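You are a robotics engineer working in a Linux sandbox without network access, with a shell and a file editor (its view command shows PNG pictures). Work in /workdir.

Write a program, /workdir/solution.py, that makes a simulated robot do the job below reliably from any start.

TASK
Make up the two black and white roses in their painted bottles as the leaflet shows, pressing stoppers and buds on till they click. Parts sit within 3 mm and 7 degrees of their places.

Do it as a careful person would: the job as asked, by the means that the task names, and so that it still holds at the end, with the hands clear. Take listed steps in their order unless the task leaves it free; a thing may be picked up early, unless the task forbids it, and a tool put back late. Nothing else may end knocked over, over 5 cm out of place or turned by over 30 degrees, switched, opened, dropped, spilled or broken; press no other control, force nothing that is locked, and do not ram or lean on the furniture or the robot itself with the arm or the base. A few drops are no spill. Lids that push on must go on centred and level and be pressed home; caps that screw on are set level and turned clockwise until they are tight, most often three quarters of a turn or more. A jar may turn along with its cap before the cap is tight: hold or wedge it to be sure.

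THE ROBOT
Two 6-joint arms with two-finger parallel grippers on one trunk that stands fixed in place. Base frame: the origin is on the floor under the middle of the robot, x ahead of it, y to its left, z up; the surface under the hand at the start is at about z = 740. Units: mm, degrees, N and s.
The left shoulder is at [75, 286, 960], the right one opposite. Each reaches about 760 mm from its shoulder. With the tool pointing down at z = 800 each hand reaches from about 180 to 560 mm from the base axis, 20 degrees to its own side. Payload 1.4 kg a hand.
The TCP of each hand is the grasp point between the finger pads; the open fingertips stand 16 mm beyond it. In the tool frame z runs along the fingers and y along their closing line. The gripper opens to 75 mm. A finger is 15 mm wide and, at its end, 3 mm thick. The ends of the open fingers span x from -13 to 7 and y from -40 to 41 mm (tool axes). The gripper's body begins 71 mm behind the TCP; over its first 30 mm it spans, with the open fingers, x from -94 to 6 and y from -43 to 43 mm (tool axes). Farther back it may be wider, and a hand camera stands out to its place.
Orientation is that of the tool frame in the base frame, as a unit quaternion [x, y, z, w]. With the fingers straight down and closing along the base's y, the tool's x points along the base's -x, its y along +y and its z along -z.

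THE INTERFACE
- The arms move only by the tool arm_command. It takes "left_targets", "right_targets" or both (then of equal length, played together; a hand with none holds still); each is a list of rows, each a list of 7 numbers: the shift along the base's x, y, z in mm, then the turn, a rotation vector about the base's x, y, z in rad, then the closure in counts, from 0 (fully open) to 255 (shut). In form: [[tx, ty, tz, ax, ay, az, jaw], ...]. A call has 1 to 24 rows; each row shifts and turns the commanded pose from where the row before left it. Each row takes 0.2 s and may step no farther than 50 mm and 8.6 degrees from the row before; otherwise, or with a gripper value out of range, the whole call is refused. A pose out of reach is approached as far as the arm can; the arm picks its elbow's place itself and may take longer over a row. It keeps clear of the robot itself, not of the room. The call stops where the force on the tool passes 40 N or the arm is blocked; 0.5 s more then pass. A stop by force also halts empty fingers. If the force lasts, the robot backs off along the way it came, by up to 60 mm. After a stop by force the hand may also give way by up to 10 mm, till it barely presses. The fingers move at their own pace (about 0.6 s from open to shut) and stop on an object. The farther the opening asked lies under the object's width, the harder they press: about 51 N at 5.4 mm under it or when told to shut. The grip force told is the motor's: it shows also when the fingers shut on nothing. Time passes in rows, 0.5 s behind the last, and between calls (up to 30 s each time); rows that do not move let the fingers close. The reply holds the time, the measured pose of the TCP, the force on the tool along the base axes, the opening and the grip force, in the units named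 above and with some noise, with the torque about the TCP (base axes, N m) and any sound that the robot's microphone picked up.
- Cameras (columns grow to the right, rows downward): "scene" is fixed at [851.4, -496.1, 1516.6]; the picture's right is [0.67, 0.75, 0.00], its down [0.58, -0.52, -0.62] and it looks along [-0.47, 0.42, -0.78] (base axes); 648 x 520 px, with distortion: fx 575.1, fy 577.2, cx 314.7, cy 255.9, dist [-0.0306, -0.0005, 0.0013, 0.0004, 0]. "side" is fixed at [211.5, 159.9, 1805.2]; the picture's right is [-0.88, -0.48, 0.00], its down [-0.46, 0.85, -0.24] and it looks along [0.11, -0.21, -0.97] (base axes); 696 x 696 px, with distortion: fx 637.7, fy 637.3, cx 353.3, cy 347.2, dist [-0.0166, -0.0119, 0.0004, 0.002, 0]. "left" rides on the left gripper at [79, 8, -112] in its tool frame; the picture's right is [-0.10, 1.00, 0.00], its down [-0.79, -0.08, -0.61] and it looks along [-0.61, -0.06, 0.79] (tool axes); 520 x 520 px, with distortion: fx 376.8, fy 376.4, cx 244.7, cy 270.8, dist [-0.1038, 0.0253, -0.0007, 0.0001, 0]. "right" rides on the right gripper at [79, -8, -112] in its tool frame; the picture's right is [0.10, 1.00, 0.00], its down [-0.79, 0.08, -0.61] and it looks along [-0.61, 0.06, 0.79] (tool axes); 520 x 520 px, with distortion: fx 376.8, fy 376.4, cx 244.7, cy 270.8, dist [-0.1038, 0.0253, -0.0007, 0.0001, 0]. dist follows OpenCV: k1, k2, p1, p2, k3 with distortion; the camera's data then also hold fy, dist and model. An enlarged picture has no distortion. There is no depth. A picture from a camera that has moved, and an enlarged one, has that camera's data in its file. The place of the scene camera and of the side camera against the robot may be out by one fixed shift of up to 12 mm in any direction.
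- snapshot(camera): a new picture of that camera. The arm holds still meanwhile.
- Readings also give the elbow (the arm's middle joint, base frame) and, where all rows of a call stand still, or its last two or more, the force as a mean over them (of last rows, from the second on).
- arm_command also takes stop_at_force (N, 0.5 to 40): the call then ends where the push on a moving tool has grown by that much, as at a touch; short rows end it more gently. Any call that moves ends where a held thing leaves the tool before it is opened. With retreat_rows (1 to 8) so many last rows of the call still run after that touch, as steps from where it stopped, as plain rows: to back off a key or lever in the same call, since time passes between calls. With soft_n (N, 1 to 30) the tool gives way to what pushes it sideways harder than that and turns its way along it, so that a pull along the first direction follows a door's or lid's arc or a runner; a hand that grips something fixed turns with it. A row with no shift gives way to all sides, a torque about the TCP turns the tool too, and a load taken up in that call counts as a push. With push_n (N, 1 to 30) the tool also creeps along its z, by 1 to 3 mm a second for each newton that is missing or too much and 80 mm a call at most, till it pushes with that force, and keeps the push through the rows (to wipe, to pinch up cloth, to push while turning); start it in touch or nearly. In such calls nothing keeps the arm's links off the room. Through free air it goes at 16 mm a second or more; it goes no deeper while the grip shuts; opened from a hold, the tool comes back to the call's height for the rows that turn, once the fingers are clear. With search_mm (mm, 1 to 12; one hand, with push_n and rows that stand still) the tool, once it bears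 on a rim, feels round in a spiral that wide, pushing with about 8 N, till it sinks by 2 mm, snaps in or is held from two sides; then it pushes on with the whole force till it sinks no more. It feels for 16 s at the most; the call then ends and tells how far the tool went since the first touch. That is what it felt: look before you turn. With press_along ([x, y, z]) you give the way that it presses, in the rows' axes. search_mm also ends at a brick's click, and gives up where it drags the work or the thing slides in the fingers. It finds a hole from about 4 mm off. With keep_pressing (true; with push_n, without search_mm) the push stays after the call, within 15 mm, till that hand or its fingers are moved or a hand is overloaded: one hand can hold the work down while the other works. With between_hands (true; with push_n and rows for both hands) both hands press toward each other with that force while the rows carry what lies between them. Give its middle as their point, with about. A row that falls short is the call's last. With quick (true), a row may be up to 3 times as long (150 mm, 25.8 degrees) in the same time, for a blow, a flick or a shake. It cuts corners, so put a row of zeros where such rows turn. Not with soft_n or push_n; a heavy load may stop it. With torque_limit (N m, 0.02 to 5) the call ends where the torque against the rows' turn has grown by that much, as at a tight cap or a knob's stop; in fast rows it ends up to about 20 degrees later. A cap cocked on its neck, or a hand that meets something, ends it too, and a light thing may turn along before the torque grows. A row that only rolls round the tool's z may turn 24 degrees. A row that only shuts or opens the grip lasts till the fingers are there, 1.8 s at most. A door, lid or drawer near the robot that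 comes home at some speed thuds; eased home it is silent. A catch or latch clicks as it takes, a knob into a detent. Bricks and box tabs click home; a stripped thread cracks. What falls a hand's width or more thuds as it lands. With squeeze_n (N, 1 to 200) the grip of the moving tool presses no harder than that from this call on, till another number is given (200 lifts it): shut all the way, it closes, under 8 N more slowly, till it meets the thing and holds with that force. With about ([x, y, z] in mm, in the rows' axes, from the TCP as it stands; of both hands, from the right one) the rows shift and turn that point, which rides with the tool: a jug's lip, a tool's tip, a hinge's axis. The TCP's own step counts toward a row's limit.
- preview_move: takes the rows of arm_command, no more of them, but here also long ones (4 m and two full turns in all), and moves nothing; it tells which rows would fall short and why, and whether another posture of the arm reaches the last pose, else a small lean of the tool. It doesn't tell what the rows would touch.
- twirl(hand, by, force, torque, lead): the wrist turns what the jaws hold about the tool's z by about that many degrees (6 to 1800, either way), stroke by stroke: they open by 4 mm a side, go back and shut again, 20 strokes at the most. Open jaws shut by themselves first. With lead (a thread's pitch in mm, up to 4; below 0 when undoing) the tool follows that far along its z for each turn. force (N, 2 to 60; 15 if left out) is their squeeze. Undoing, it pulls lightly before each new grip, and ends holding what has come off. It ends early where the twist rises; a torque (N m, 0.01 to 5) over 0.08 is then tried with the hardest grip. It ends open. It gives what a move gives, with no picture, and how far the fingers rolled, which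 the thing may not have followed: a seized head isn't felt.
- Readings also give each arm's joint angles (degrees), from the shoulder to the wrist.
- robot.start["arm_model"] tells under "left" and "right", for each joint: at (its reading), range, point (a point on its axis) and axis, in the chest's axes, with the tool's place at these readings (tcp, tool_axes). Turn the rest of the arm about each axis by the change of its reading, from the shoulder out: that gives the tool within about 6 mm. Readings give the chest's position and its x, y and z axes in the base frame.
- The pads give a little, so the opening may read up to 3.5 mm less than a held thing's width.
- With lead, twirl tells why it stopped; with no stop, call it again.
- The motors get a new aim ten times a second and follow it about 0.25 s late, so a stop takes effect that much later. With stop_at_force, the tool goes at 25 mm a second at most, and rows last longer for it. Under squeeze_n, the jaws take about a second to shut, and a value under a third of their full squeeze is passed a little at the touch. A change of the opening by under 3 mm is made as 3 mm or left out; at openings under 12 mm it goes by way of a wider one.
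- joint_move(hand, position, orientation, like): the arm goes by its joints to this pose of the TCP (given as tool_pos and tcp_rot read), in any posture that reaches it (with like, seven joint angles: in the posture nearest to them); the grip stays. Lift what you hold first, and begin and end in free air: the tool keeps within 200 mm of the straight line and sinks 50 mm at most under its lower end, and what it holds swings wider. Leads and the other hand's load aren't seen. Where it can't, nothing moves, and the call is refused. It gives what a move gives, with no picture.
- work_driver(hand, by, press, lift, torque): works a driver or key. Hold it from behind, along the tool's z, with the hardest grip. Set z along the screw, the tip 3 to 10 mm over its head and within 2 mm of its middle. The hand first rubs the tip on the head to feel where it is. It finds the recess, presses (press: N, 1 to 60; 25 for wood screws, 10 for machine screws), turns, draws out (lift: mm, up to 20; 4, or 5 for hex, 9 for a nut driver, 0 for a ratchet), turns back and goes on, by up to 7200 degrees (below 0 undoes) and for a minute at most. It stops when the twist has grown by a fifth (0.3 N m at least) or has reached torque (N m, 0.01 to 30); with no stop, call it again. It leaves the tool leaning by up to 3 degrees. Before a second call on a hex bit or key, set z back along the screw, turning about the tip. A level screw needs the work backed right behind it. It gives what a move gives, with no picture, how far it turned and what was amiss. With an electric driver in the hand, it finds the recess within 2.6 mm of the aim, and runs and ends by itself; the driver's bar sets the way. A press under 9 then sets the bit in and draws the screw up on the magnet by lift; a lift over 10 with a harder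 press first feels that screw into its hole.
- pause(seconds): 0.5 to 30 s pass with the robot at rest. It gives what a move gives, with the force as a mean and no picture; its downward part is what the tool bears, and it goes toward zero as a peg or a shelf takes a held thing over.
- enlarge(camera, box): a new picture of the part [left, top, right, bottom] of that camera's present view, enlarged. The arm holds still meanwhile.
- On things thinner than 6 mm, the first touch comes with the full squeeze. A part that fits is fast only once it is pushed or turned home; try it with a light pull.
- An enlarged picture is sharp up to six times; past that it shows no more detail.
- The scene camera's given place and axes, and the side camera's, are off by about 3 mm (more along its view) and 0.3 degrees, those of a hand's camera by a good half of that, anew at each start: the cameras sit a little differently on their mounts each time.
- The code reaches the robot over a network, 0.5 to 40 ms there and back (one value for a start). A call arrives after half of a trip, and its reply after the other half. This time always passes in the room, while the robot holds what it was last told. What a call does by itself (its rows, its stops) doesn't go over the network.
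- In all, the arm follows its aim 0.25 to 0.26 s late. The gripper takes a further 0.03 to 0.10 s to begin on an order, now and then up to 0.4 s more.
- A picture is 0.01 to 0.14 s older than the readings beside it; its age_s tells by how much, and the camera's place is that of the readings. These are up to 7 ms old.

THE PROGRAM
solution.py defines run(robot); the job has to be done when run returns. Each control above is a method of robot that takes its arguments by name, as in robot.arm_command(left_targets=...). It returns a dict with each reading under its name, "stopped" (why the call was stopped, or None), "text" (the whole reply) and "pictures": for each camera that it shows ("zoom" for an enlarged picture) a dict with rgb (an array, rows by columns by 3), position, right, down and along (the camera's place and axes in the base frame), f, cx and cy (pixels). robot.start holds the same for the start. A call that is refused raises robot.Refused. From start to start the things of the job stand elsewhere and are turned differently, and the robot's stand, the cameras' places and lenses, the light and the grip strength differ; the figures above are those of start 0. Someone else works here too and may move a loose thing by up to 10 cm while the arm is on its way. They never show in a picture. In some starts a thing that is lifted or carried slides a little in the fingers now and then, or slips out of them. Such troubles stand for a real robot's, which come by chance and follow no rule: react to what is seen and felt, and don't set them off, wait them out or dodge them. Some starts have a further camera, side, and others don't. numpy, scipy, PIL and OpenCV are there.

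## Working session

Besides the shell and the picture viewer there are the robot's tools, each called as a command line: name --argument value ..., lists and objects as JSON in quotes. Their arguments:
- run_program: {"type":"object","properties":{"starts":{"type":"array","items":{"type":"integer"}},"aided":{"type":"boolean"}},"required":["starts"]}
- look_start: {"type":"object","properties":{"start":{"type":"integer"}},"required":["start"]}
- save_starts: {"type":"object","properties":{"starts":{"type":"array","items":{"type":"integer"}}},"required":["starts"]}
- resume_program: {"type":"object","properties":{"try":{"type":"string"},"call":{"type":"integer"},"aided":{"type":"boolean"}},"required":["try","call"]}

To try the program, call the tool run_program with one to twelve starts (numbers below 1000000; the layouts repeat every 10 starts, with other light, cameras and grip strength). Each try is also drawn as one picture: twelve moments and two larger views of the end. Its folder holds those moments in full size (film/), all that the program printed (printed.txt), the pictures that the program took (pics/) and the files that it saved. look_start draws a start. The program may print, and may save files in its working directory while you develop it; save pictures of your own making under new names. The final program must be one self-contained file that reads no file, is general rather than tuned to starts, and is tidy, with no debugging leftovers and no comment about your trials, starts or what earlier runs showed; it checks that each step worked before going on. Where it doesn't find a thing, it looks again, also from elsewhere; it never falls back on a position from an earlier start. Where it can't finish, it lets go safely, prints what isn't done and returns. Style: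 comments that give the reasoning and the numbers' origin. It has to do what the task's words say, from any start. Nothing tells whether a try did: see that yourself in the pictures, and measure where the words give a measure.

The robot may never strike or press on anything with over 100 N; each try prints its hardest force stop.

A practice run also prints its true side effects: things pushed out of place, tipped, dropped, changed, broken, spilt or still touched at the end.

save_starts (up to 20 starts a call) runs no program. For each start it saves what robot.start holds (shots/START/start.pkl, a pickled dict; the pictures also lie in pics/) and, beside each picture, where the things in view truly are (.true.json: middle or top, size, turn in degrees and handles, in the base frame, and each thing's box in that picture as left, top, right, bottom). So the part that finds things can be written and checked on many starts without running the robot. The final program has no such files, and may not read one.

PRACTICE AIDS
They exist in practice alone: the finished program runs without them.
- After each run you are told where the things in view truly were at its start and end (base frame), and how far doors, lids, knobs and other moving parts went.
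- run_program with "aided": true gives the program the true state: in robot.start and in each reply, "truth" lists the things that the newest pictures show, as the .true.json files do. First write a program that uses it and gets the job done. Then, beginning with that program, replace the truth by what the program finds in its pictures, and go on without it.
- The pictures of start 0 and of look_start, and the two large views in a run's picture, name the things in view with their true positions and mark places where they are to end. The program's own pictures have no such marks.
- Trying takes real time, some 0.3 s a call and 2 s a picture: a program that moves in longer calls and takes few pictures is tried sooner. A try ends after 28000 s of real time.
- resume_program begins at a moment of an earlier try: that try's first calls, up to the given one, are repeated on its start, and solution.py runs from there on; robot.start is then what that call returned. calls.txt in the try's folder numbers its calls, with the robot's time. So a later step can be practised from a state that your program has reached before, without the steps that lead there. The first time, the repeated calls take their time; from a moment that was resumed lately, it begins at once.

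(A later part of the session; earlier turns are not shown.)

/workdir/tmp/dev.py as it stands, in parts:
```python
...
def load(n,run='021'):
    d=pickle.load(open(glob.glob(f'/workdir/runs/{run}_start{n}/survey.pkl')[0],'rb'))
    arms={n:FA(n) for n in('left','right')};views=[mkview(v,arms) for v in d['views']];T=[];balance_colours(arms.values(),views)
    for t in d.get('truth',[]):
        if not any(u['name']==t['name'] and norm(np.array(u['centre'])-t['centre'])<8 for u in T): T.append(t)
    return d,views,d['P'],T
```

```bash
cd /workdir && cat src/k_find.py tmp/spy.py tmp/e11.py tmp/lg.sh tmp/jq.py tmp/cl.py tmp/ed.py
```

```text
# --------------------------------------------------------------------------------------
# Finding things. Every view votes with its colours on what fills each small cell of space;
# the outlines of a blob of cells tell which part it may be and how it lies; edges decide.
# --------------------------------------------------------------------------------------

CELL = 4.0
COLOURS = ("black", "white", "green", "pink", "blue", "yellow")
FOUND = 0.33        # the support that tells a part from chance edges, which reach about 0.2
LEAFLET_SLOPE, LEAFLET_WIDTH, LEAFLET_TOP = 60, 420, 1010


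def views_of(views, point, radius, count):
    """The nearest views that have a ball round the point free of the robot, from differing sides."""
    ball = point + radius * np.vstack([np.eye(3), -np.eye(3)])
    shown = {}
    for view in views:
        pixels, depth = view.project(ball)
        shown[view] = (view.inside(pixels) & (depth > 50) & (sample(view.clear, pixels) > 0)).mean()
    costs = {view: norm(view.eye - point) / share ** 2 for view, share in shown.items() if share > 0.6}
    chosen = []
    while costs and len(chosen) < count:
        chosen.append(min(costs, key=costs.get))
        costs = {view: cost * (1 + np.exp(-angle(view.eye - point, chosen[-1].eye - point) / 15))
                 for view, cost in costs.items() if view is not chosen[-1]}
    return chosen


def find_base(base, views):
    """Lay its outline over what looks white at the height of its top, then fit it either way round."""
    points = np.stack(grid(np.arange(230, 640, 12), np.arange(-300, 300, 12), [BASE_TOP]), 1)
    white = seen = 0
    for view in views:
        pixels, depth = view.project(points)
        shown = view.inside(pixels) & (depth > 50) & (sample(view.clear, pixels) > 0)
        white, seen = white + shown * sample(view.mask("white").astype(np.uint8), pixels).astype(int), seen + shown
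    points = points[white > 0.55 * seen + 1]
    x, y, yaw = grid(np.arange(280, 590, 6), np.arange(-200, 200, 6), np.arange(-40, 41, 8))
    poses = pose(about(Z, yaw), np.c_[x, y, np.full(len(x), BOARD_TOP)])
    counts = (np.abs(carry(inv(poses), points)[..., :2]) < [45, 95]).all(2).sum(1)
    best = counts >= counts.max() - 1
    middle = np.array([x[best].mean(), y[best].mean(), BOARD_TOP])
    tries = [Body(BASE.shape, pose(about(Z, yaw[best].mean() + half), middle)) for half in (0, 180)]
    for body in tries:
        fit([body], views_of(views, body.middle, 45, 7), [loose([10, 10, 1], 0.2, 4)], reach=14, starts=60, rounds=5)
    body = max(tries, key=lambda body: body.support)
    note("base", at=body.T[:3, 3], support=[body.support for body in tries])
    if body.support < FOUND:
        raise Trouble("the marble base is not in sight")
    base.T = body.T


def find_leaflet(points):
    """A wedge that holds the leaflet's stand, from the features printed on it."""
    points = points[(points[:, 0] > 560) & (np.abs(points[:, 1]) < 450) & (points[:, 2] > TABLE_TOP + 3)]
    on, normal = flat_patch(points, LEAFLET_SLOPE, 1.5, 8) if len(points) > 12 else (None, None)
    if normal is None:
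        return UNSEEN[1]
    middle, along = points[on].mean(0), unit(np.cross(Z, normal))
    up = np.cross(normal, along)
    low, high = np.sort((points[on] - middle) @ along)[[0, -1]]
    ends = min(low - 8, high + 8 - LEAFLET_WIDTH), max(high + 8, low - 8 + LEAFLET_WIDTH)
    foot, top = ((z - middle[2]) / up[2] * up for z in (TABLE_TOP, LEAFLET_TOP))
    note("leaflet", n=on.sum(), foot=middle + foot, span=[low, high], normal=normal * 100)
    return Solid([middle + end * along + corner for end in ends for corner in (foot, top, top - (top - foot)[2] * Z)])


def blobs(views, known):
    """The colour and the cells of each lump on the bench. known: colours and solids of things
    that are accounted for; where a view shows their colour in their place, it casts no vote."""
    axes = [np.arange(*ends, CELL) for ends in (*REGION.T, (TABLE_TOP + 4, TABLE_TOP + 54))]
    cells = np.stack(grid(*axes), 1).astype(np.float32)
    kinds = len(COLOURS)
    votes = np.zeros((len(cells), 2 * kinds + 2), np.uint8)      # for each colour, void for each, other, unseen
    for view in views:
        code = np.full(view.clear.shape, 2 * kinds, np.uint8)
        for n, colour in enumerate(COLOURS):
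            explained = view.cover([solid for own, solid in known if own == colour])
            code[view.mask(colour)] = n + kinds * cv2.dilate(explained, np.ones((5, 5), np.uint8))[view.mask(colour)]
        code[view.clear == 0] = 2 * kinds + 1
        pixels, depth = view.project(cells)
        shown = np.flatnonzero(view.inside(pixels) & (depth > 50) & (depth < 750))
        column, row = pixels[shown].round().astype(int).T
        votes[shown, code[row, column]] += 1
    total, out = votes[:, :-1].sum(1), []
    for n, colour in enumerate(COLOURS):
        filled = np.flatnonzero((votes[:, n] >= 3) & (votes[:, n] > 0.62 * (total - votes[:, n + kinds])))
        filled = filled[clearance([solid for _, solid in known], cells[filled, None], 0.0, 5.0) > 2]
        block = np.zeros([len(axis) for axis in axes], bool)
        block.flat[filled] = True
        labels = ndimage.label(block, np.ones((3, 3, 3)))[0].ravel()[filled]
        out += [(colour, cells[filled[labels == k]].astype(float)) for k in np.flatnonzero(np.bincount(labels) >= 6)]
    return out


def touching_planes(views, colour, cells, reach):
    """Planes through the cameras that touch the blob's outline in their pictures, as outward
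    normals and offsets from the origin."""
    middle, planes = cells.mean(0), []
    ways = ring(1, 0, 12)[:, :2]
    for view in views_of(views, middle, 12, 8):
        pixels, depth = view.project(cells)
        core = np.zeros(view.clear.shape, np.uint8)
        cv2.fillConvexPoly(core, cv2.convexHull(pixels.round().astype(np.int32)), 1)
        near = cv2.distanceTransform(1 - core, cv2.DIST_L2, 3) < reach * view.f / depth.mean()
        mask = (view.mask(colour, reach > 20) & near).astype(np.uint8) * view.clear
        mask = cv2.morphologyEx(mask, cv2.MORPH_OPEN, np.ones((3, 3)))
        labels = cv2.connectedComponents(mask)[1]
        shown = np.argwhere(np.isin(labels, labels[(core & mask) > 0]))[:, ::-1]
        if len(shown) < 12:
            continue
        tips = shown[(shown @ ways.T).argmax(0)]
        normals = unit(np.cross(view.rays(tips + ways @ [[0, 1], [-1, 0]] + 0.5 * ways), view.rays(tips + 0.5 * ways)))
        # Where the robot or the picture's border cuts the outline off, it is not the thing's own.
        whole = view.inside(tips + 2 * ways) & (sample(view.clear, tips + 2 * ways) > 0)
        planes.append(np.c_[normals, normals @ view.eye][whole])
    return np.vstack(planes + [np.zeros((0, 4))])


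def poses_between(kind, planes, middle, rng, count=3):
    """A few differing poses in which a part touches the planes best, each with its misfit."""
    normals, offsets = planes[:, :3], planes[:, 3] - planes[:, :3] @ middle
    rim = kind.rim - kind.shape.middle

    def misfits(R):
        gaps = offsets - ((normals @ R).astype(np.float32) @ rim.T.astype(np.float32)).max(2)
        shift = np.zeros((len(R), 3))
        for width in (20, 5, 2.5, 1.5):
            weight = 1 / (1 + ((gaps - shift @ normals.T) / width) ** 2)
            H = (weight @ (normals[:, :, None] * normals[:, None]).reshape(-1, 9)).reshape(-1, 3, 3) + 1e-3 * np.eye(3)
            shift = np.linalg.solve(H, ((weight * gaps) @ normals)[..., None])[..., 0]
        return np.log1p(((gaps - shift @ normals.T) / 1.5) ** 2).mean(1), shift

    R = np.concatenate([about(Z, np.arange(0, 360, 6)), Rotation.random(700, random_state=0).as_matrix()])
    costs, out = misfits(R)[0], []
    for _ in range(count):
        best = R[costs.argmin()]
        costs[kind.apart(R, best) < 35] = np.inf
        for width in (10, 4):
            tries = turn(rng.normal(size=(60, 3)) * width * (np.arange(60) > 0)[:, None]) @ best
            cost, shift = misfits(tries)
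            best = tries[cost.argmin()]
        out.append((cost.min(), pose(best, middle + shift[cost.argmin()] - best @ kind.shape.middle)))
    return out


def fit_part(part, views, others, shift=2.0, tilt=6.0):
    """Fit one part from about its pose. Petals and facets are tried at several turns."""
    period = part.kind.period if part.kind.period < 180 else 0
    tries = [Body(part.shape, part.T @ pose(about(Z, spin)), part.tint) for spin in np.arange(0, period or 1, 20)]
    for body in tries:
        fit([body], views, [loose(shift, tilt, 10, body.T)], others, reach=2 * shift + 1, starts=12)
    best = max(tries, key=lambda body: body.support)
    part.T, part.support, part.supports, part.seen = best.T, best.support, best.supports, best.seen


def explain(bench, views, colour, cells, kinds, reach, rng):
    """Parts of the given kinds that the blob might be, each fitted to the edges."""
    if not kinds or np.ptp(cells, axis=0).max() > 170:
        return []
    # The cells end below a bottle's neck.
    planes = touching_planes(views, colour, cells, 85 if colour in ("pink", "blue") else reach)
    if len(planes) < 18:
        return []
    options = sorted(((cost, kind, T) for kind in kinds for cost, T in poses_between(kind, planes, cells.mean(0), rng)),
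                     key=lambda option: option[0])
    guesses = [Part(kind, colour, T) for cost, kind, T in options[:4] if cost < min(options[0][0] + 0.35, 1.5 + reach / 35)]
    for guess in guesses:
        fit_part(guess, views_of(views, guess.middle, 0.7 * guess.shape.radius, 6), bench.screens())
    note("lump", colour=colour, at=cells.mean(0), cells=len(cells), best=str([(o[1].name, round(float(o[0]), 2)) for o in options[:2]]), fits=str([(g.kind.name, round(float(g.support), 2)) for g in guesses]))
    return guesses


def find_parts(bench, views, wanted):
    """Look for the wanted parts in the views; those not found are left without a pose."""
    rng = np.random.default_rng(0)
    for part in wanted:
        part.T = None
    for part in wanted:
        if (part.kind, part.colour) in HOLDERS:
            part.T = bench.board @ pose(p=HOLDERS[part.kind, part.colour])
            fit_part(part, views_of(views, part.middle, 20, 6), bench.screens([part]), 1.5, 1.5)
            note("in holder", part, support=part.support)
            part.T = part.T if part.support > FOUND else None
    known = [("white", bench.leaflet)] + [(part.colour, solid) for part in bench.standing() for solid in part.solids()]
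    lumps = blobs(views, known)
    # Thin leaves fill no cells, so for what is still missing the outline is followed farther out.
    for reach in (14, 40):
        guesses = []
        for lump in lumps:
            kinds = {part.kind for part in wanted if part.T is None and part.colour == lump[0]}
            guesses += [(guess, lump) for guess in explain(bench, views, *lump, kinds, reach, rng)]
        for guess, lump in sorted(guesses, key=lambda entry: -entry[0].support):
            free = [part for part in wanted if part.T is None and (part.kind, part.colour) == (guess.kind, guess.colour)]
            if free and guess.support > FOUND and any(lump is other for other in lumps):
                free[0].T, free[0].support = guess.T, guess.support
                lumps = [other for other in lumps if other is not lump and norm(other[1].mean(0) - guess.middle) > 0.7 * guess.shape.radius]
    # Of two like parts, the one that lies farther left goes on the left rose.
    for one, two in itertools.combinations([part for part in wanted if part.T is not None], 2):
        if str(one) == str(two) and one.middle[1] < two.middle[1]:
            one.T, two.T = two.T, one.T
    # Whatever else is big enough to be real is kept clear of. Blobs come out too large and too
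    # tall, and those along the near border are the floor beyond the table's edge.
    boxes = [box(*np.percentile(cells, [3, 97], 0).T.clip(None, 780) + [0, 0.1]) for _, cells in lumps if len(cells) > 400]
    middles = np.array([part.middle for part in bench.standing()])
    bench.clutter = [solid for solid in boxes if solid.distance(middles).min() > 25 and solid.low[0] > REGION[0, 0]]


import pickle,time
class Spy:
    def __init__(s,robot):
        s.r=robot;s.start=robot.start;s.Refused=robot.Refused;s.calls=0;s.truth={};s.log=[];s.clock=0
        s.note(robot.start)
    def note(s,rep):
        for t in rep.get('truth') or []: s.truth[(t['name'],tuple(t.get('centre',())))]=t
        s.latest=rep.get('truth') or getattr(s,'latest',[]);s.clock=rep.get('clock',s.clock)
    def __getattr__(s,n):
        f=getattr(s.r,n)
        def g(**k):
            rep=f(**k);s.calls+=1;s.note(rep);s.log.append((n,k,{a:b for a,b in rep.items() if a!='pictures'}));return rep
        return g
def vd(v): return dict(rgb=v.rgb,K=v.K,T=v.T,arm=v.arm.name,q=v.q,screens=[s.corners for s in v.screens])
def dump(arms,views,name,**kw):
    pickle.dump(dict(start={k:v for k,v in arms[0].robot.start.items()},views=[vd(v) for v in views],**kw),open(name,'wb'))
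import io,os,sys,traceback,copy
NOTES=[];SPY=[None];SHOTS=[0]
def overlay(view,bodies,others):
    im=(255*(view.rgb/255.)**.7).astype(np.uint8).copy()
    for b,c in zip(bodies,((255,0,0),(0,255,255),(255,255,0))):
        if b is None or b.T is None: continue
        P,_=b.outline(view,[o for o in others if o is not b and o is not None and o.T is not None],260)
        for x,y in view.project(P+getattr(view,'slips',{}).get(id(b.shape),0))[0]: cv2.circle(im,(int(x*16),int(y*16)),10,c,-1,16,4)
    return im
TR=[0]
def note(tag,*things,**kw):
    if tag=='slip':
        things[1].__dict__.setdefault('slips',{})[id(things[0].shape)]=things[2];return
    if tag=='survey':
        vs=kw.pop('views');P=kw.pop('points',None)
        if SPY[0]:
            job=JOB[0];dump(job.arms,vs,'survey.pkl' if P is not None else 'survey%d.pkl'%SPY[0].calls,errs=[a.errors.values for a in job.arms],P=P,truth=list(SPY[0].truth.values()))
    if tag=='lump' and SPY[0]: return
    if tag=='attempt' and SPY[0]: checkpoint(JOB[0])
    if tag=='TROUBLE':
        TR[0]+=1
        if TR[0]>globals().get('MAXT',99): open('log.txt','a').write('%d TROUBLE %s\n'%(SPY[0].calls,kw));raise KeyboardInterrupt('too many troubles')
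    bodies=kw.pop('bodies',None)
    views=[v for v in things if isinstance(v,View)];parts=[p for p in things if isinstance(p,Part)]
    s=SPY[0];line='%4d %6.1f %s %s '%(s.calls if s else 0,s.clock if s else 0,tag,' '.join(map(str,parts)))
    for k,v in kw.items():
        line+='%s=%s '%(k,v if isinstance(v,(str,bool,np.bool_)) or v is None else str(np.round(np.asarray(v,float),2 if k in('support','seen') else 1).tolist()).replace(' ',''))
    if views and s:
        os.makedirs('ov',exist_ok=True);SHOTS[0]+=1;line+='#%d'%SHOTS[0]
        b=bodies or parts[:1];rest=[p for p in JOB[0].bench.parts if p.done and p is not parts[0].host and all(p.shape is not c.shape for c in b)]
        ims=[cv2.resize(overlay(v,b,b+rest),(520,520)) for v in views]
        cv2.imwrite('ov/%03d.jpg'%SHOTS[0],np.hstack(ims)[...,::-1])
        job=JOB[0]
        pickle.dump(dict(tag=tag,views=[vd(v) for v in views],part=job.bench.parts.index(parts[0]) if parts and parts[0] in job.bench.parts else None,
            T=[p.T for p in [job.bench.base]+job.bench.parts],tools=[a.tool for a in job.arms],bodies=[c.T for c in b],done=[p.done for p in job.bench.parts]),open('ov/%03d.pkl'%SHOTS[0],'wb'))
    if s: open('log.txt','a').write(line+'\n')
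    else: print(line)
JOB=[None]
class Pk(pickle.Pickler):
    def persistent_id(s,o):
        if isinstance(o,Spy) or type(o).__name__=="Fake": return 'robot'
        if isinstance(o,type) and globals().get(o.__name__) is o: return 'G'+o.__name__
        if isinstance(o,(Kind,Shape)):
            for n,v in globals().items():
                if v is o: return 'G'+n
                if isinstance(v,Kind) and v.shape is o: return 'S'+n
        if isinstance(o,View): return 'none'
class Up(pickle.Unpickler):
    def persistent_load(s,p): return SPY[0] if p=='robot' else None if p=='none' else globals()[p[1:]] if p[0]=='G' else globals()[p[1:]].shape
def checkpoint(job):
    os.makedirs('ck',exist_ok=True);Pk(open('ck/%d.pkl'%SPY[0].calls,'wb')).dump((job,SPY[0].calls))
def restore(path):
    job,calls=Up(open(path,'rb')).load();JOB[0]=job
    if SPY[0]: SPY[0].calls=calls
    return job
RESUME=None;MAXT=6
def run(robot):
    robot=SPY[0]=Spy(robot)
    try:
        if RESUME: job=restore(RESUME)
        else:
            job=JOB[0]=Job(robot);job.first_look()
        job.work()
        for a in job.arms: job.park(a)
        print('ALL DONE',robot.calls)
    except BaseException as e:
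        print(type(e).__name__,e,[f.name+str(f.lineno) for f in traceback.extract_tb(e.__traceback__)],robot.calls)
        tb=e.__traceback__
        while tb.tb_next: tb=tb.tb_next
        open('locals.txt','w').write('\n'.join('%s=%s'%(k,str(v)[:300]) for k,v in tb.tb_frame.f_locals.items()))
    pickle.dump(robot.log,open('calls.pkl','wb'))
#!/bin/bash
# lg.sh start from to : log lines by call number, shortened
d=$(ls -d /workdir/runs/*_start$1 | tail -1)
awk -v a=$2 -v b=$3 '$1>=a && $1<=b' $d/log.txt | grep -v -E "${4:- push }" | sed -E 's/^ *([0-9]+) +[0-9.]+ /\1 /; s/-0\.0([],])/0\1/g; s/\.0([], ])/\1/g; s/([[,=-])0\./\1./g; s/(black|white|green|pink|blue) //; s/support=/S/; s/seen=/V/; s/  / /g' | cut -c1-${5:-230}
# jq.py start from to : joint readings and commanded joint steps
from dev import *
d=last(sys.argv[1]);L=pickle.load(open(d+'/calls.pkl','rb'));a,b=int(sys.argv[2]),int(sys.argv[3]);cmd={}
first=int(open(d+'/first.txt').read()) if os.path.exists(d+'/first.txt') else 0
for i,(n,k,r) in enumerate(L[:b-first],1+first):
    if n=='joint_move': cmd[k['hand']]=pose(Rotation.from_quat(k['orientation']).as_matrix(),k['position'])
    for h in ('left','right'):
        if h+'_targets' in k and h in cmd:
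            C=Chain(1 if h=='left' else -1);qs=[]
            for row in k[h+'_targets']:
                cmd[h]=nudged(cmd[h],np.r_[row[:3],np.degrees(row[3:6])]);qs.append(C.inverse(cmd[h]))
            if i>=a:
                q=np.array(r[h+'_joint angles'])[REAL_JOINTS];qs=np.array(qs)-q;pk=qs[np.abs(qs).argmax(0),range(6)]
                print(i,h[0],len(qs),'q',q.round(1),'peak',pk.round(1) if len(qs)<7 else '','end',qs[-1].round(1),r[h+'_contact_force'],r['stopped'] or '')
import pickle,sys,glob,numpy as np
# cl.py start from to [name] : calls with truth of a thing
d=sys.argv[1] if '/' in sys.argv[1] else sorted(glob.glob(f'/workdir/runs/*_start{sys.argv[1]}'))[-1]
L=pickle.load(open(d+'/calls.pkl','rb'));a,b=int(sys.argv[2]),int(sys.argv[3]);name=sys.argv[4] if len(sys.argv)>4 else None
first=int(open(d+'/first.txt').read()) if glob.glob(d+'/first.txt') else 0
for i in range(a-1-first,min(b-first,len(L))):
    n,k,r=L[i];h='left' if 'left_targets' in k or k.get('camera')=='left' or k.get('hand')=='left' else 'right'
    rows=k.get(h+'_targets');s='%d %s %s '%(i+1+first,n[:3],h[0])
    if rows: s+='n=%d d=%s pos=%s F=%s gap=%.1f '%(len(rows),np.round(np.sum(rows,0)[:3],1).tolist(),r[h+'_tool_pos'],r[h+'_contact_force'],r[h+'_finger_gap'])
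    if 'heard' in r['text']: s+=[l for l in r['text'].split('\n') if 'heard' in l][0]
    if r.get('stopped'): s+=str(r['stopped'])
    if name: s+=str([(t.get('centre'),t.get('size')) for t in r.get('truth') or [] if name in t['name']])
    print(s.replace(', ',','))
def sub(fn,*pairs):
    s=open(fn).read()
    for a,b in zip(pairs[::2],pairs[1::2]):
        assert a in s,(fn,a)
        s=s.replace(a,b)
    open(fn,'w').write(s)
def between(fn,a,b,new):
    s=open(fn).read();i=s.index(a);j=s.index(b,i+1) if b else len(s)
    open(fn,'w').write(s[:i]+new+s[j:])
```

```bash
cd /workdir && grep -c . runs/025_start57/log.txt && grep -n -E "attempt|TROUBLE" runs/025_start57/log.txt | cut -c1-140 | head -50
```

```text
659
7:  83  144.4 attempt black name plate 
28: 147  267.9 attempt pink bottle 
56: 240  402.8 attempt blue bottle 
81: 322  523.5 attempt black stopper stem 
162: 471  728.0 attempt white stopper stem 
244: 628  941.5 attempt green leaf sprig 
272: 711 1072.0 attempt green leaf sprig 
316: 894 1348.9 attempt green sleeve 
344: 973 1467.3 attempt green sleeve 
399:1270 1883.7 TROUBLE  what=the green sleeve would not go in 
400:1271 1885.5 attempt green sleeve 
403:1283 1913.6 attempt green sleeve 
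466:1598 2372.8 attempt green calyx 
521:1900 2811.1 TROUBLE  what=the green calyx would not go in 
522:1901 2812.8 attempt green calyx 
525:1916 2842.2 attempt green calyx 
527:1922 2857.0 TROUBLE  what=the green calyx is not where it should be 
528:1922 2857.0 attempt green calyx 
585:2285 3435.8 TROUBLE  what=the green calyx would not go in 
586:2286 3437.6 attempt green calyx 
589:2300 3466.7 attempt green calyx 
595:2320 3508.1 TROUBLE  what=the fingers did not close on the green calyx 
596:2321 3510.6 attempt green calyx 
600:2328 3527.0 TROUBLE  what=the green calyx is not where it should be 
601:2328 3527.0 attempt green calyx 
659:2696 TROUBLE {'what': 'the green calyx would not go in'}
```

```bash
cd /workdir && cat tmp/dev.py tmp/env.py tmp/ov.py; for s in 50 51 52 53 54 55 56 57 58 59; do echo $s ok $(grep -c "settled  ok=True" runs/025_start$s/log.txt) fail $(grep -c "settled  ok=False" runs/025_start$s/log.txt); done
```

```text
import os,sys,glob;os.environ['OPENBLAS_NUM_THREADS']='1'
exec(compile(open('/workdir/solution.py').read(),'/workdir/solution.py','exec'))
np.set_printoptions(precision=2,suppress=True,linewidth=200)
def last(s='*',n=0): return sorted(glob.glob(f'/workdir/runs/*_start{s}'))[-1-n]
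class Fake:
    def __init__(s,start): s.start=start
class FA:
    def __init__(s,name): s.name=name;s.q=s.slack=None;s.balance=np.ones(3)
    def solids(s): return []
def mkview(d,arms):
    v=View(dict(rgb=d['rgb'],f=d['K'][0,0],fy=d['K'][1,1],cx=d['K'][0,2],cy=d['K'][1,2]),d['T'],arms[d['arm']])
    v.q=d['q'];v.screens=[Solid(c) for c in d['screens']]
    return v
def sheet(ims,fn='a.png',cols=3):
    ims=list(ims)
    while len(ims)%cols: ims.append(ims[0]*0)
    cv2.imwrite('/workdir/tmp/'+fn,np.vstack([np.hstack(ims[i:i+cols]) for i in range(0,len(ims),cols)])[...,::-1])
def load(n,run='021'):
    d=pickle.load(open(glob.glob(f'/workdir/runs/{run}_start{n}/survey.pkl')[0],'rb'))
    arms={n:FA(n) for n in('left','right')};views=[mkview(v,arms) for v in d['views']];T=[];balance_colours(arms.values(),views)
    for t in d.get('truth',[]):
        if not any(u['name']==t['name'] and norm(np.array(u['centre'])-t['centre'])<8 for u in T): T.append(t)
    return d,views,d['P'],T
import os,sys;os.environ['OPENBLAS_NUM_THREADS']='1'
sys.path.insert(0,'/workdir/tmp')
from lib import *
import pickle,json,glob,time
from mont import mont
np.set_printoptions(precision=2,suppress=True,linewidth=200)
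def last(n=0,s='*'):
    r=sorted(glob.glob(f'/workdir/runs/*_start{s}'));return r[-1-n]
import sys,glob,cv2,numpy as np
# ov.py start n1 n2 ... [sSIZE] : contact sheet of overlays
a=sys.argv[1:];size=400
if a[-1][0]=='s': size=int(a.pop()[1:])
d=a[0] if '/' in a[0] else sorted(glob.glob(f'/workdir/runs/*_start{a[0]}'))[-1];ims=[]
for n in a[1:]:
    im=cv2.imread(f'{d}/ov/{int(n):03d}.jpg')
    for i in range(0,im.shape[1],520):
        t=cv2.resize(im[:,i:i+520],(size,size),interpolation=cv2.INTER_AREA);cv2.putText(t,n,(4,18),0,.6,(0,255,255),2);ims.append(t)
c=min(len(ims),1600//size//2*2)
while len(ims)%c: ims.append(ims[0]*0)
cv2.imwrite('/workdir/tmp/a.png',np.vstack([np.hstack(ims[i:i+c]) for i in range(0,len(ims),c)]))
50 ok 43 fail 22
51 ok 32 fail 13
52 ok 2 fail 4
53 ok 3 fail 0
54 ok 5 fail 2
55 ok 8 fail 6
56 ok 35 fail 7
57 ok 22 fail 86
58 ok 3 fail 4
59 ok 26 fail 8
```

```bash
cd /workdir && tmp/lg.sh 57 1598 1760 | cut -c1-170; cd tmp && python jq.py 57 1640 1700 | cut -c1-170
```

```text
1598 compare sleeve S[[.54,.74],[.66,.74],[.68,.75]] V[[.61,.59],[.23,.27],[.55,.76]] fits=1 moved=[.1,-.5,.5,.2,.7,-2.4] host=[.8,-.5,0,0,0,0] slip=[-.7,.2,-1.3] #119
1598 check sleeve off=[-.7,0,.5,.2,.7,0] tilt=.3 
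1598 attempt calyx 
1604 inspect calyx S[.81] moved=[-.2,0,-.9] tilt=.2 #120
1604 plan calyx arm=right pitch=-28.6 width=22.1 opening=38.1 drop=.5 cost=23.5 goal=[433.3,-8.5,936.7] tilt=.6 
1608 approach calyx S.75 V[.8] moved=[-2.5,.5,.4,.1,.3,.2] #121
1619 at grasp miss=[.1,2.1,.3,.4,-2,-.3] 
1620 shut gap=20.9 grip=9.6 
1622 grip calyx S[.79,.79] V[.65] moved=[1.5,-.2,-.6,.6,.4,-1.7] gap=20.9 #122
1628 compare calyx S[[.75,.81],[.76,.72],[0,0]] V[[.65,.3],[.2,.15],[0,0]] fits=1 moved=[-1.4,-.7,1.2,.1,0,1] host=[.4,-1.5,-1.7,0,-.1,0] slip=[-.5,-1,-.2] #123
1644 settled ok=False miss=[2.8,-3.9,.9,.4,.5,.2] 
1646 compare calyx S[[.75,.79],[.67,.67],[0,0]] V[[.65,.31],[.2,.16],[0,0]] fits=1 moved=[-.1,-.1,-.2,1,-1.8,0] host=[-.8,.9,.1,0,0,0] slip=[-.2,-.4,0] #124
1646 lined miss=[3.4,-4.9,3.1,1.4,-1.3,0] aim=[3.5,-4.9,0] 
1661 settled ok=False miss=[1.6,-5.4,.6,.3,.2,-.3] 
1663 compare calyx S[[.76,.81],[.68,.67],[0,0]] V[[.65,.32],[.2,.16],[.03,0]] fits=1 moved=[.1,.1,-.1,.1,-.2,.1] host=[-.6,.5,.1,0,0,0] slip=[-.1,-.1,-.1] #125
1663 lined miss=[2.2,-5.8,2.9,.4,0,0] aim=[2.3,-5.8,0] 
1678 settled ok=False miss=[5.1,-6.1,.6,.9,-.3,-.5] 
1680 compare calyx S[[.76,.8],[.7,.66],[0,0]] V[[.66,.33],[.21,.16],[0,0]] fits=1 moved=[-.3,-.1,.1,0,0,.1] host=[-.2,.2,.2,0,0,0] slip=[-.3,-.6,0] #126
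1680 lined miss=[4.9,-6.5,3.1,.9,-.3,0] aim=[5.1,-6.5,0] 
1696 settled ok=False miss=[4.3,-5.3,1.4,.9,-.3,-.3] 
1698 compare calyx S[[.76,.78],[.72,.65],[.26,0]] V[[.66,.33],[.21,.16],[.14,0]] fits=2 moved=[0,0,0,0,0,.1] host=[0,0,.1,0,0,0] slip=[0,0,-.1] #127
1698 lined miss=[4.2,-5.3,3.8,.9,-.3,0] aim=[4.4,-5.2,0] 
1713 settled ok=False miss=[4.6,-3.1,4.5,1.8,-.6,.2] 
1715 compare calyx S[[.73,.75],[.73,.7],[0,0]] V[[.71,.38],[.21,.16],[.05,0]] fits=1 moved=[0,.1,-1,1.7,-3.4,0] host=[.2,-.4,0,0,0,0] slip=[.2,.4,.3] #128
1715 lined miss=[4.3,-2.6,6,3.5,-4,0] aim=[4.5,-2.5,0] 
1720 compare calyx S[[.74,.78],[.71,.73],[.77,0]] V[[.71,.34],[.25,.18],[.2,0]] fits=1 moved=[-.2,-.1,.4,.4,-.4,1.1] host=[.6,-1.6,.1,.1,0,0] slip=[-1.3,.1,-1.9] #129
1736 settled ok=False miss=[6.3,-4.2,3,1.3,-.6,-.1] 
1738 compare calyx S[[.74,.78],[.7,.7],[.77,0]] V[[.71,.31],[.23,.17],[.28,0]] fits=1 moved=[.2,0,-.1,0,.1,0] host=[-.7,1.9,.2,-.1,0,0] slip=[.5,.5,.2] #130
1738 lined miss=[7.1,-6.1,5.3,1.4,-.5,0] aim=[7.3,-6,0] 
1754 settled ok=False miss=[4.4,-5.6,-.3,.6,-.2,-.7] 
1756 compare calyx S[[.72,.78],[.71,.7],[.81,0]] V[[.7,.31],[.22,.18],[.33,0]] fits=1 moved=[.2,.2,-.2,0,0,0] host=[0,.5,.3,0,0,0] slip=[.5,.6,0] #131
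1756 lined miss=[4.5,-6,1.7,.7,-.2,0] aim=[4.6,-6,0] 
1640 r 5 q [38.7 25.7 70.4 50.6 92.5  6.9] peak [ 4.3 -0.2 -0.5  1.2  0.6  0.1] end [ 0.5 -0.2 -0.5  0.2  0.6  0.1] [-4.6, -3.1, -4.5] 
1641 r 5 q [38.4 25.7 70.4 50.7 92.3  7. ] peak [ 4.7 -0.2 -0.5  2.3  0.8 -0. ] end [ 0.6 -0.2 -0.5  0.1  0.8 -0. ] [-4.0, -3.4, -2.3] 
1642 r 5 q [38.9 25.7 70.4 50.7 93.4  7. ] peak [ 5.  -0.2 -0.5  2.4  2.5 -0. ] end [ 0.5 -0.2 -0.5  0.1  0.2 -0. ] [3.2, 2.5, 2.1] 
1643 r 6 q [38.7 25.7 70.4 50.9 92.9  7. ] peak [ 5.5 -0.2 -0.5  2.5  0.5 -0. ] end [ 0.6 -0.2 -0.5 -0.1  0.5 -0. ] [2.5, 1.1, 1.6] 
1644 r 2 q [38.7 25.7 70.4 50.8 92.9  7. ] peak [ 0.6 -0.2 -0.5  0.   0.5 -0. ] end [ 0.6 -0.2 -0.5  0.   0.5 -0. ] [1.8, 1.5, 1.1] 
1647 r 5 q [38.6 27.7 67.3 53.7 92.3  6.9] peak [ 1.2  1.4 -1.6  1.3  0.5  0.1] end [ 0.7  0.  -0.8  0.6  0.5  0.1] [-0.9, -1.4, -2.6] 
1648 r 5 q [38.8 27.3 67.4 53.6 92.3  6.9] peak [ 1.5 -2.6 -0.2 -0.   1.6  0.1] end [ 0.6  0.  -0.2 -0.   0.8  0.1] [1.8, 1.6, 0.6] 
1649 r 5 q [39.1 27.8 67.3 53.5 92.5  7. ] peak [ 1.5  2.5 -0.1  0.1  1.7  0. ] end [ 0.3 -0.5 -0.1  0.1  0.6  0. ] [-1.4, 0.3, -0.9] 
1650 r 5 q [38.9 27.7 67.3 53.5 92.6  6.9] peak [ 2.  -2.8 -0.1  0.1  2.   0.1] end [ 0.5 -0.3 -0.1  0.1  0.6  0.1] [-1.6, 0.1, -1.6] 
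1651 r 5 q [38.2 27.6 67.4 53.5 91.8  6.9] peak [ 2.9 -2.8 -0.2  2.1  0.7  0.1] end [ 1.  -0.3 -0.2  0.1  0.7  0.1] [1.7, 1.9, 1.4] 
1652 r 5 q [38.8 27.6 67.4 53.2 92.7  6.9] peak [ 2.8 -0.2 -0.2  0.3  2.2  0.1] end [ 0.6 -0.2 -0.2  0.3  0.4  0.1] [3.3, 2.9, 2.4] 
1653 r 5 q [38.8 27.7 67.4 53.6 92.   6.9] peak [ 3.  -0.3 -0.2  1.1  0.7  0.1] end [ 0.4 -0.3 -0.2 -0.1  0.7  0.1] [-3.0, -1.1, -1.4] 
1654 r 5 q [38.9 27.4 67.3 53.6 93.1  7.4] peak [ 3.5 -2.7 -0.1  0.   2.5  1. ] end [ 0.6 -0.1 -0.1  0.   0.4  0.3] [0.4, 2.0, 1.0] 
1655 r 5 q [38.9 27.3 68.1 52.8 92.5  7.4] peak [ 3.7  2.7 -0.9  0.8  0.5 -0.1] end [ 0.4  0.1 -0.9  0.8  0.5 -0.1] [5.6, 5.5, 3.7] 
1656 r 5 q [38.4 26.4 68.3 52.3 93.   7.3] peak [ 4.7 -2.1 -1.1  2.8  2.8  0. ] end [ 1.   0.5 -1.1  0.6  0.4  0. ] [-2.1, -0.2, -0.5] 
1657 r 5 q [38.5 26.6 68.3 52.6 92.2  7.3] peak [ 4.8  1.7 -1.1  1.4  0.7  0. ] end [ 0.8  0.2 -1.1  0.1  0.7  0. ] [-0.6, 0.7, -0.7] 
1658 r 5 q [38.6 26.7 67.5 53.  93.1  7.3] peak [ 5.2  1.9 -0.3  2.4  3.   0. ] end [ 0.8  0.1 -0.3 -0.3  0.2  0. ] [-3.5, -2.7, -2.7] 
1659 r 6 q [38.7 27.3 67.6 53.2 92.5  7.3] peak [ 5.3  1.9 -0.4  1.5  0.6  0. ] end [ 0.6 -0.1 -0.4  0.2  0.6  0. ] [1.5, 0.7, 1.1] 
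1660 r 5 q [38.9 27.4 67.4 54.  93.3  7.3] peak [ 5.6 -0.3 -0.2  2.2  3.   0. ] end [ 0.5 -0.3 -0.2 -0.6  0.   0. ] [-3.7, -3.3, -3.0] 
1661 r 2 q [38.8 27.4 67.3 54.  93.   7.3] peak [ 0.6 -0.3 -0.1 -0.6  0.3  0. ] end [ 0.6 -0.3 -0.1 -0.6  0.3  0. ] [-2.3, -2.2, -1.4] 
1664 r 5 q [38.7 27.4 67.4 53.8 92.5  7.3] peak [ 1.2 -0.2 -0.2 -0.8  0.4  0. ] end [ 0.7 -0.2 -0.2 -0.1  0.4  0. ] [-1.8, -1.9, -1.6] 
1665 r 5 q [39.1 27.4 67.3 53.8 92.7  7.7] peak [ 1.4 -0.2 -0.1 -0.   1.8  1.2] end [ 0.5 -0.2 -0.1 -0.   1.1  0.5] [0.7, 1.2, 0.5] 
1666 r 5 q [39.3 27.4 67.3 53.8 92.9  7.9] peak [ 1.5 -0.2 -0.1 -0.   1.9  1.3] end [ 0.3 -0.2 -0.1 -0.   0.8  0.2] [1.1, 0.7, 1.4] 
1667 r 5 q [39.3 27.4 67.4 53.6 93.5  8.5] peak [ 1.8 -0.2 -0.2  0.2  1.6  2. ] end [ 0.3 -0.2 -0.2  0.2  0.2 -0.4] [1.2, 2.6, 2.2] 
1668 r 5 q [38.9 27.4 67.5 53.6 92.9  7.6] peak [ 2.5 -0.2 -0.3  0.2  0.6 -0.5] end [ 0.6 -0.2 -0.3  0.2  0.6  0.2] [0.9, 1.1, 1.2] 
1669 r 5 q [39.2 27.4 67.4 53.6 93.   7.6] peak [ 2.5 -0.2 -0.2  0.2  2.  -0. ] end [ 0.3 -0.2 -0.2  0.2  0.4 -0. ] [-1.6, -0.4, -1.2] 
1670 r 5 q [38.7 27.3 67.5 53.6 92.1  7.2] peak [ 3.2 -0.1 -0.3  0.2  0.8 -1.2] end [ 0.7 -0.1 -0.3  0.2  0.8  0.1] [1.8, 1.5, 2.2] 
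1671 r 5 q [38.9 27.4 67.4 53.6 93.   7.2] peak [ 3.5 -0.2 -0.2  0.2  2.2 -0. ] end [ 0.6 -0.2 -0.2  0.2  0.3 -0. ] [-4.0, -2.8, -3.5] 
1672 r 5 q [38.8 27.3 67.4 53.6 92.4  7.2] peak [ 3.8 -0.1 -0.2  0.2  0.6 -0. ] end [ 0.6 -0.1 -0.2  0.2  0.6 -0. ] [1.6, 2.4, 1.0] 
1673 r 5 q [38.7 27.3 67.4 53.6 93.   7.1] peak [ 4.4 -0.1 -0.2  0.2  2.4  0.1] end [ 0.8 -0.1 -0.2  0.2  0.3  0.1] [-0.9, -0.2, -0.1] 
1674 r 5 q [38.5 27.3 67.5 53.6 92.2  7.1] peak [ 4.8 -0.1 -0.3  0.2  0.7  0.1] end [ 0.9 -0.1 -0.3  0.2  0.7  0.1] [2.0, 1.4, 1.4] 
1675 r 5 q [38.7 27.4 67.5 53.6 93.4  7.6] peak [ 5.1 -0.2 -0.3  0.2  2.6  1.2] end [ 0.9 -0.2 -0.3  0.2  0.1  0.2] [-0.2, 0.3, -0.1] 
1676 r 5 q [38.3 27.3 67.5 53.5 92.4  7.5] peak [ 5.9 -0.1 -0.3  0.3  1.   0.1] end [ 1.2 -0.1 -0.3  0.3  1.   0.1] [1.8, 2.1, 1.2] 
1677 r 5 q [38.5 27.3 67.5 53.5 93.2  7.6] peak [ 6.  -0.1 -0.3  0.3  2.8  2.2] end [ 1.1 -0.1 -0.3  0.3  0.3 -0. ] [1.2, -0.4, 0.1] 
1678 r 2 q [38.5 27.3 67.5 53.5 93.   7.6] peak [ 1.1 -0.1 -0.3  0.3  0.5 -0. ] end [ 1.1 -0.1 -0.3  0.3  0.5 -0. ] [0.6, 0.1, -1.2] 
1681 r 4 q [39.2 27.9 66.7 54.3 93.3  8.2] peak [ 1.   1.7 -2.6  2.1  1.4  1. ] end [ 1.   1.7 -2.6  2.1  1.4  1. ] [-6.4, -5.3, -3.8] 
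1682 r 5 q [38.8 27.8 67.2 53.9 92.6  8.2] peak [ 1.1 -0.2 -0.6  0.3  0.6 -0.1] end [ 0.6 -0.2 -0.6  0.3  0.6 -0.1] [1.3, 1.2, 0.9] 
1683 r 5 q [38.9 27.5 67.2 53.9 92.9  8.3] peak [ 1.7 -2.8 -0.6  0.3  1.9  1. ] end [ 0.8 -0.1 -0.6  0.3  1.1  0.4] [3.8, 3.4, 3.0] 
1684 r 5 q [39.1 27.5 67.2 53.9 92.9  8.2] peak [ 1.8 -0.3 -0.6  0.3  2.   0. ] end [ 0.6 -0.3 -0.6  0.3  0.9  0. ] [1.6, 2.1, 2.0] 
1685 r 5 q [39.  27.4 67.2 53.8 93.3  8.2] peak [ 2.2 -0.2 -0.6  0.4  1.9  0. ] end [ 0.7 -0.2 -0.6  0.4  0.5  0. ] [4.2, 3.3, 3.3] 
1686 r 5 q [39.2 27.5 67.2 53.8 93.5  8.3] peak [ 2.4 -0.3 -0.6  0.4  2.1 -0.1] end [ 0.5 -0.3 -0.6  0.4  0.3 -0.1] [-0.1, 0.8, 0.1] 
1687 r 5 q [38.9 27.5 67.2 53.8 92.8  7.8] peak [ 2.9 -0.3 -0.6  0.4  0.7 -1.2] end [ 0.6 -0.3 -0.6  0.4  0.7  0.2] [-2.3, -1.6, -2.0] 
1688 r 5 q [38.8 27.4 67.2 53.8 93.   7.8] peak [ 3.4 -0.2 -0.6  0.4  2.6 -0.1] end [ 0.8 -0.2 -0.6  0.4  0.6 -0.1] [1.5, 1.6, 0.8] 
1689 r 5 q [39.1 27.4 67.2 53.8 93.2  7.7] peak [ 3.5 -0.2 -0.6  0.4  2.8  0. ] end [ 0.5 -0.2 -0.6  0.4  0.4  0. ] [1.1, 1.7, -0.3] 
1690 r 5 q [38.8 27.4 67.2 53.8 92.5  7.7] peak [ 3.9  2.6 -0.6  0.4  0.6  0. ] end [ 0.6 -0.  -0.6  0.4  0.6  0. ] [1.8, 0.4, 0.4] 
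1691 r 5 q [39.  27.4 67.2 53.8 93.5  7.8] peak [ 4.3 -0.2 -0.6  0.4  2.8 -0.1] end [ 0.6 -0.2 -0.6  0.4  0.1 -0.1] [0.5, 0.6, 0.2] 
1692 r 5 q [38.7 27.5 67.2 53.8 92.7  7.7] peak [ 4.9  2.7 -0.6  0.4  0.8  0. ] end [ 0.9 -0.1 -0.6  0.4  0.8  0. ] [-2.9, -2.7, -2.7] 
1693 r 5 q [39.  27.5 67.2 53.8 93.6  8.2] peak [ 5.  -0.2 -0.6  0.4  3.1  1.1] end [ 0.7 -0.2 -0.6  0.4  0.3  0.1] [-3.5, -3.6, -3.6] 
1694 r 5 q [38.8 27.5 67.2 53.8 92.7  8. ] peak [ 5.5 -0.2 -0.6  0.4  0.9 -1. ] end [ 0.8 -0.2 -0.6  0.4  0.9  0. ] [-2.6, -3.0, -2.9] 
1695 r 5 q [38.7 27.5 67.2 53.8 93.4  8. ] peak [ 6.  -0.2 -0.6  0.4  3.4 -0. ] end [ 0.9 -0.2 -0.6  0.4  0.3 -0. ] [-0.7, -1.4, -1.9] 
1696 r 2 q [38.7 27.5 67.2 53.8 93.2  8. ] peak [ 0.9 -0.2 -0.6  0.4  0.5 -0. ] end [ 0.9 -0.2 -0.6  0.4  0.5 -0. ] [-0.8, -0.8, -2.0] 
1699 r 5 q [38.7 27.5 67.2 53.8 93.1  8. ] peak [ 1.5  2.5 -0.1 -0.1  1.4  0. ] end [ 0.9 -0.1 -0.1 -0.1  0.7  0. ] [2.6, 2.4, 2.4] 
1700 r 5 q [39.  27.5 67.2 53.8 93.3  8. ] peak [ 1.5 -0.2 -0.1 -0.1  1.5  0. ] end [ 0.6 -0.2 -0.1 -0.1  0.4  0. ] [0.7, 0.8, -0.7] 
```

```bash
cd /workdir/tmp && cat > tx.py <<'E'
import pickle,glob,re,collections,sys
C=collections.Counter();ex={}
for d in sorted(glob.glob('/workdir/runs/%s_start*'%sys.argv[1])):
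    try: L=pickle.load(open(d+'/calls.pkl','rb'))
    except Exception as e: print(d,e);continue
    for i,(n,k,r) in enumerate(L,1):
        for l in r['text'].split('\n'):
            key=re.sub(r'[-\d.]+','#',l)[:110]
            if re.match(r'(left|right)_|clock|chest',key): continue
            C[key]+=1;ex.setdefault(key,[]).append((d[-2:],i))
for k,c in C.most_common(40): print(c,k,ex[k][:6] if c<200 else '')
E
python tx.py 025
```

```text
5377 right joints allow a turn about the tool's z of: [#, #] 
4032 left joints allow a turn about the tool's z of: [#, #] 
3383 stops so far: # 
1591 # times; it has an f, cx and cy of its own 
1130 taken 
1022 stops so far: #, the hardest at # N 
13 heard: snap [('50', 790), ('50', 903), ('51', 367), ('51', 488), ('55', 321), ('55', 487)]
10 stopped in row # (left hand): the arm was blocked; the commanded pose is now the measured one [('55', 332), ('55', 380), ('57', 438), ('57', 462), ('59', 401), ('59', 428)]
5 left hand out of reach, approached as far as the arm can: row # (row #: the arm would meet the other arm; shor [('50', 801), ('51', 380), ('51', 404), ('51', 428), ('57', 412)]
1 stopped in row # (left hand): the force on the tool passed its limit at # N (the readings are from after the s [('50', 812)]
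1 stopped in row # (left hand): the held thing left the tool; the commanded pose is now the measured one [('53', 157)]
1 heard: thud, thud [('56', 1060)]
1 stopped in row # (right hand): the arm was blocked; the commanded pose is now the measured one [('59', 577)]
1 heard: thud [('59', 1500)]
```

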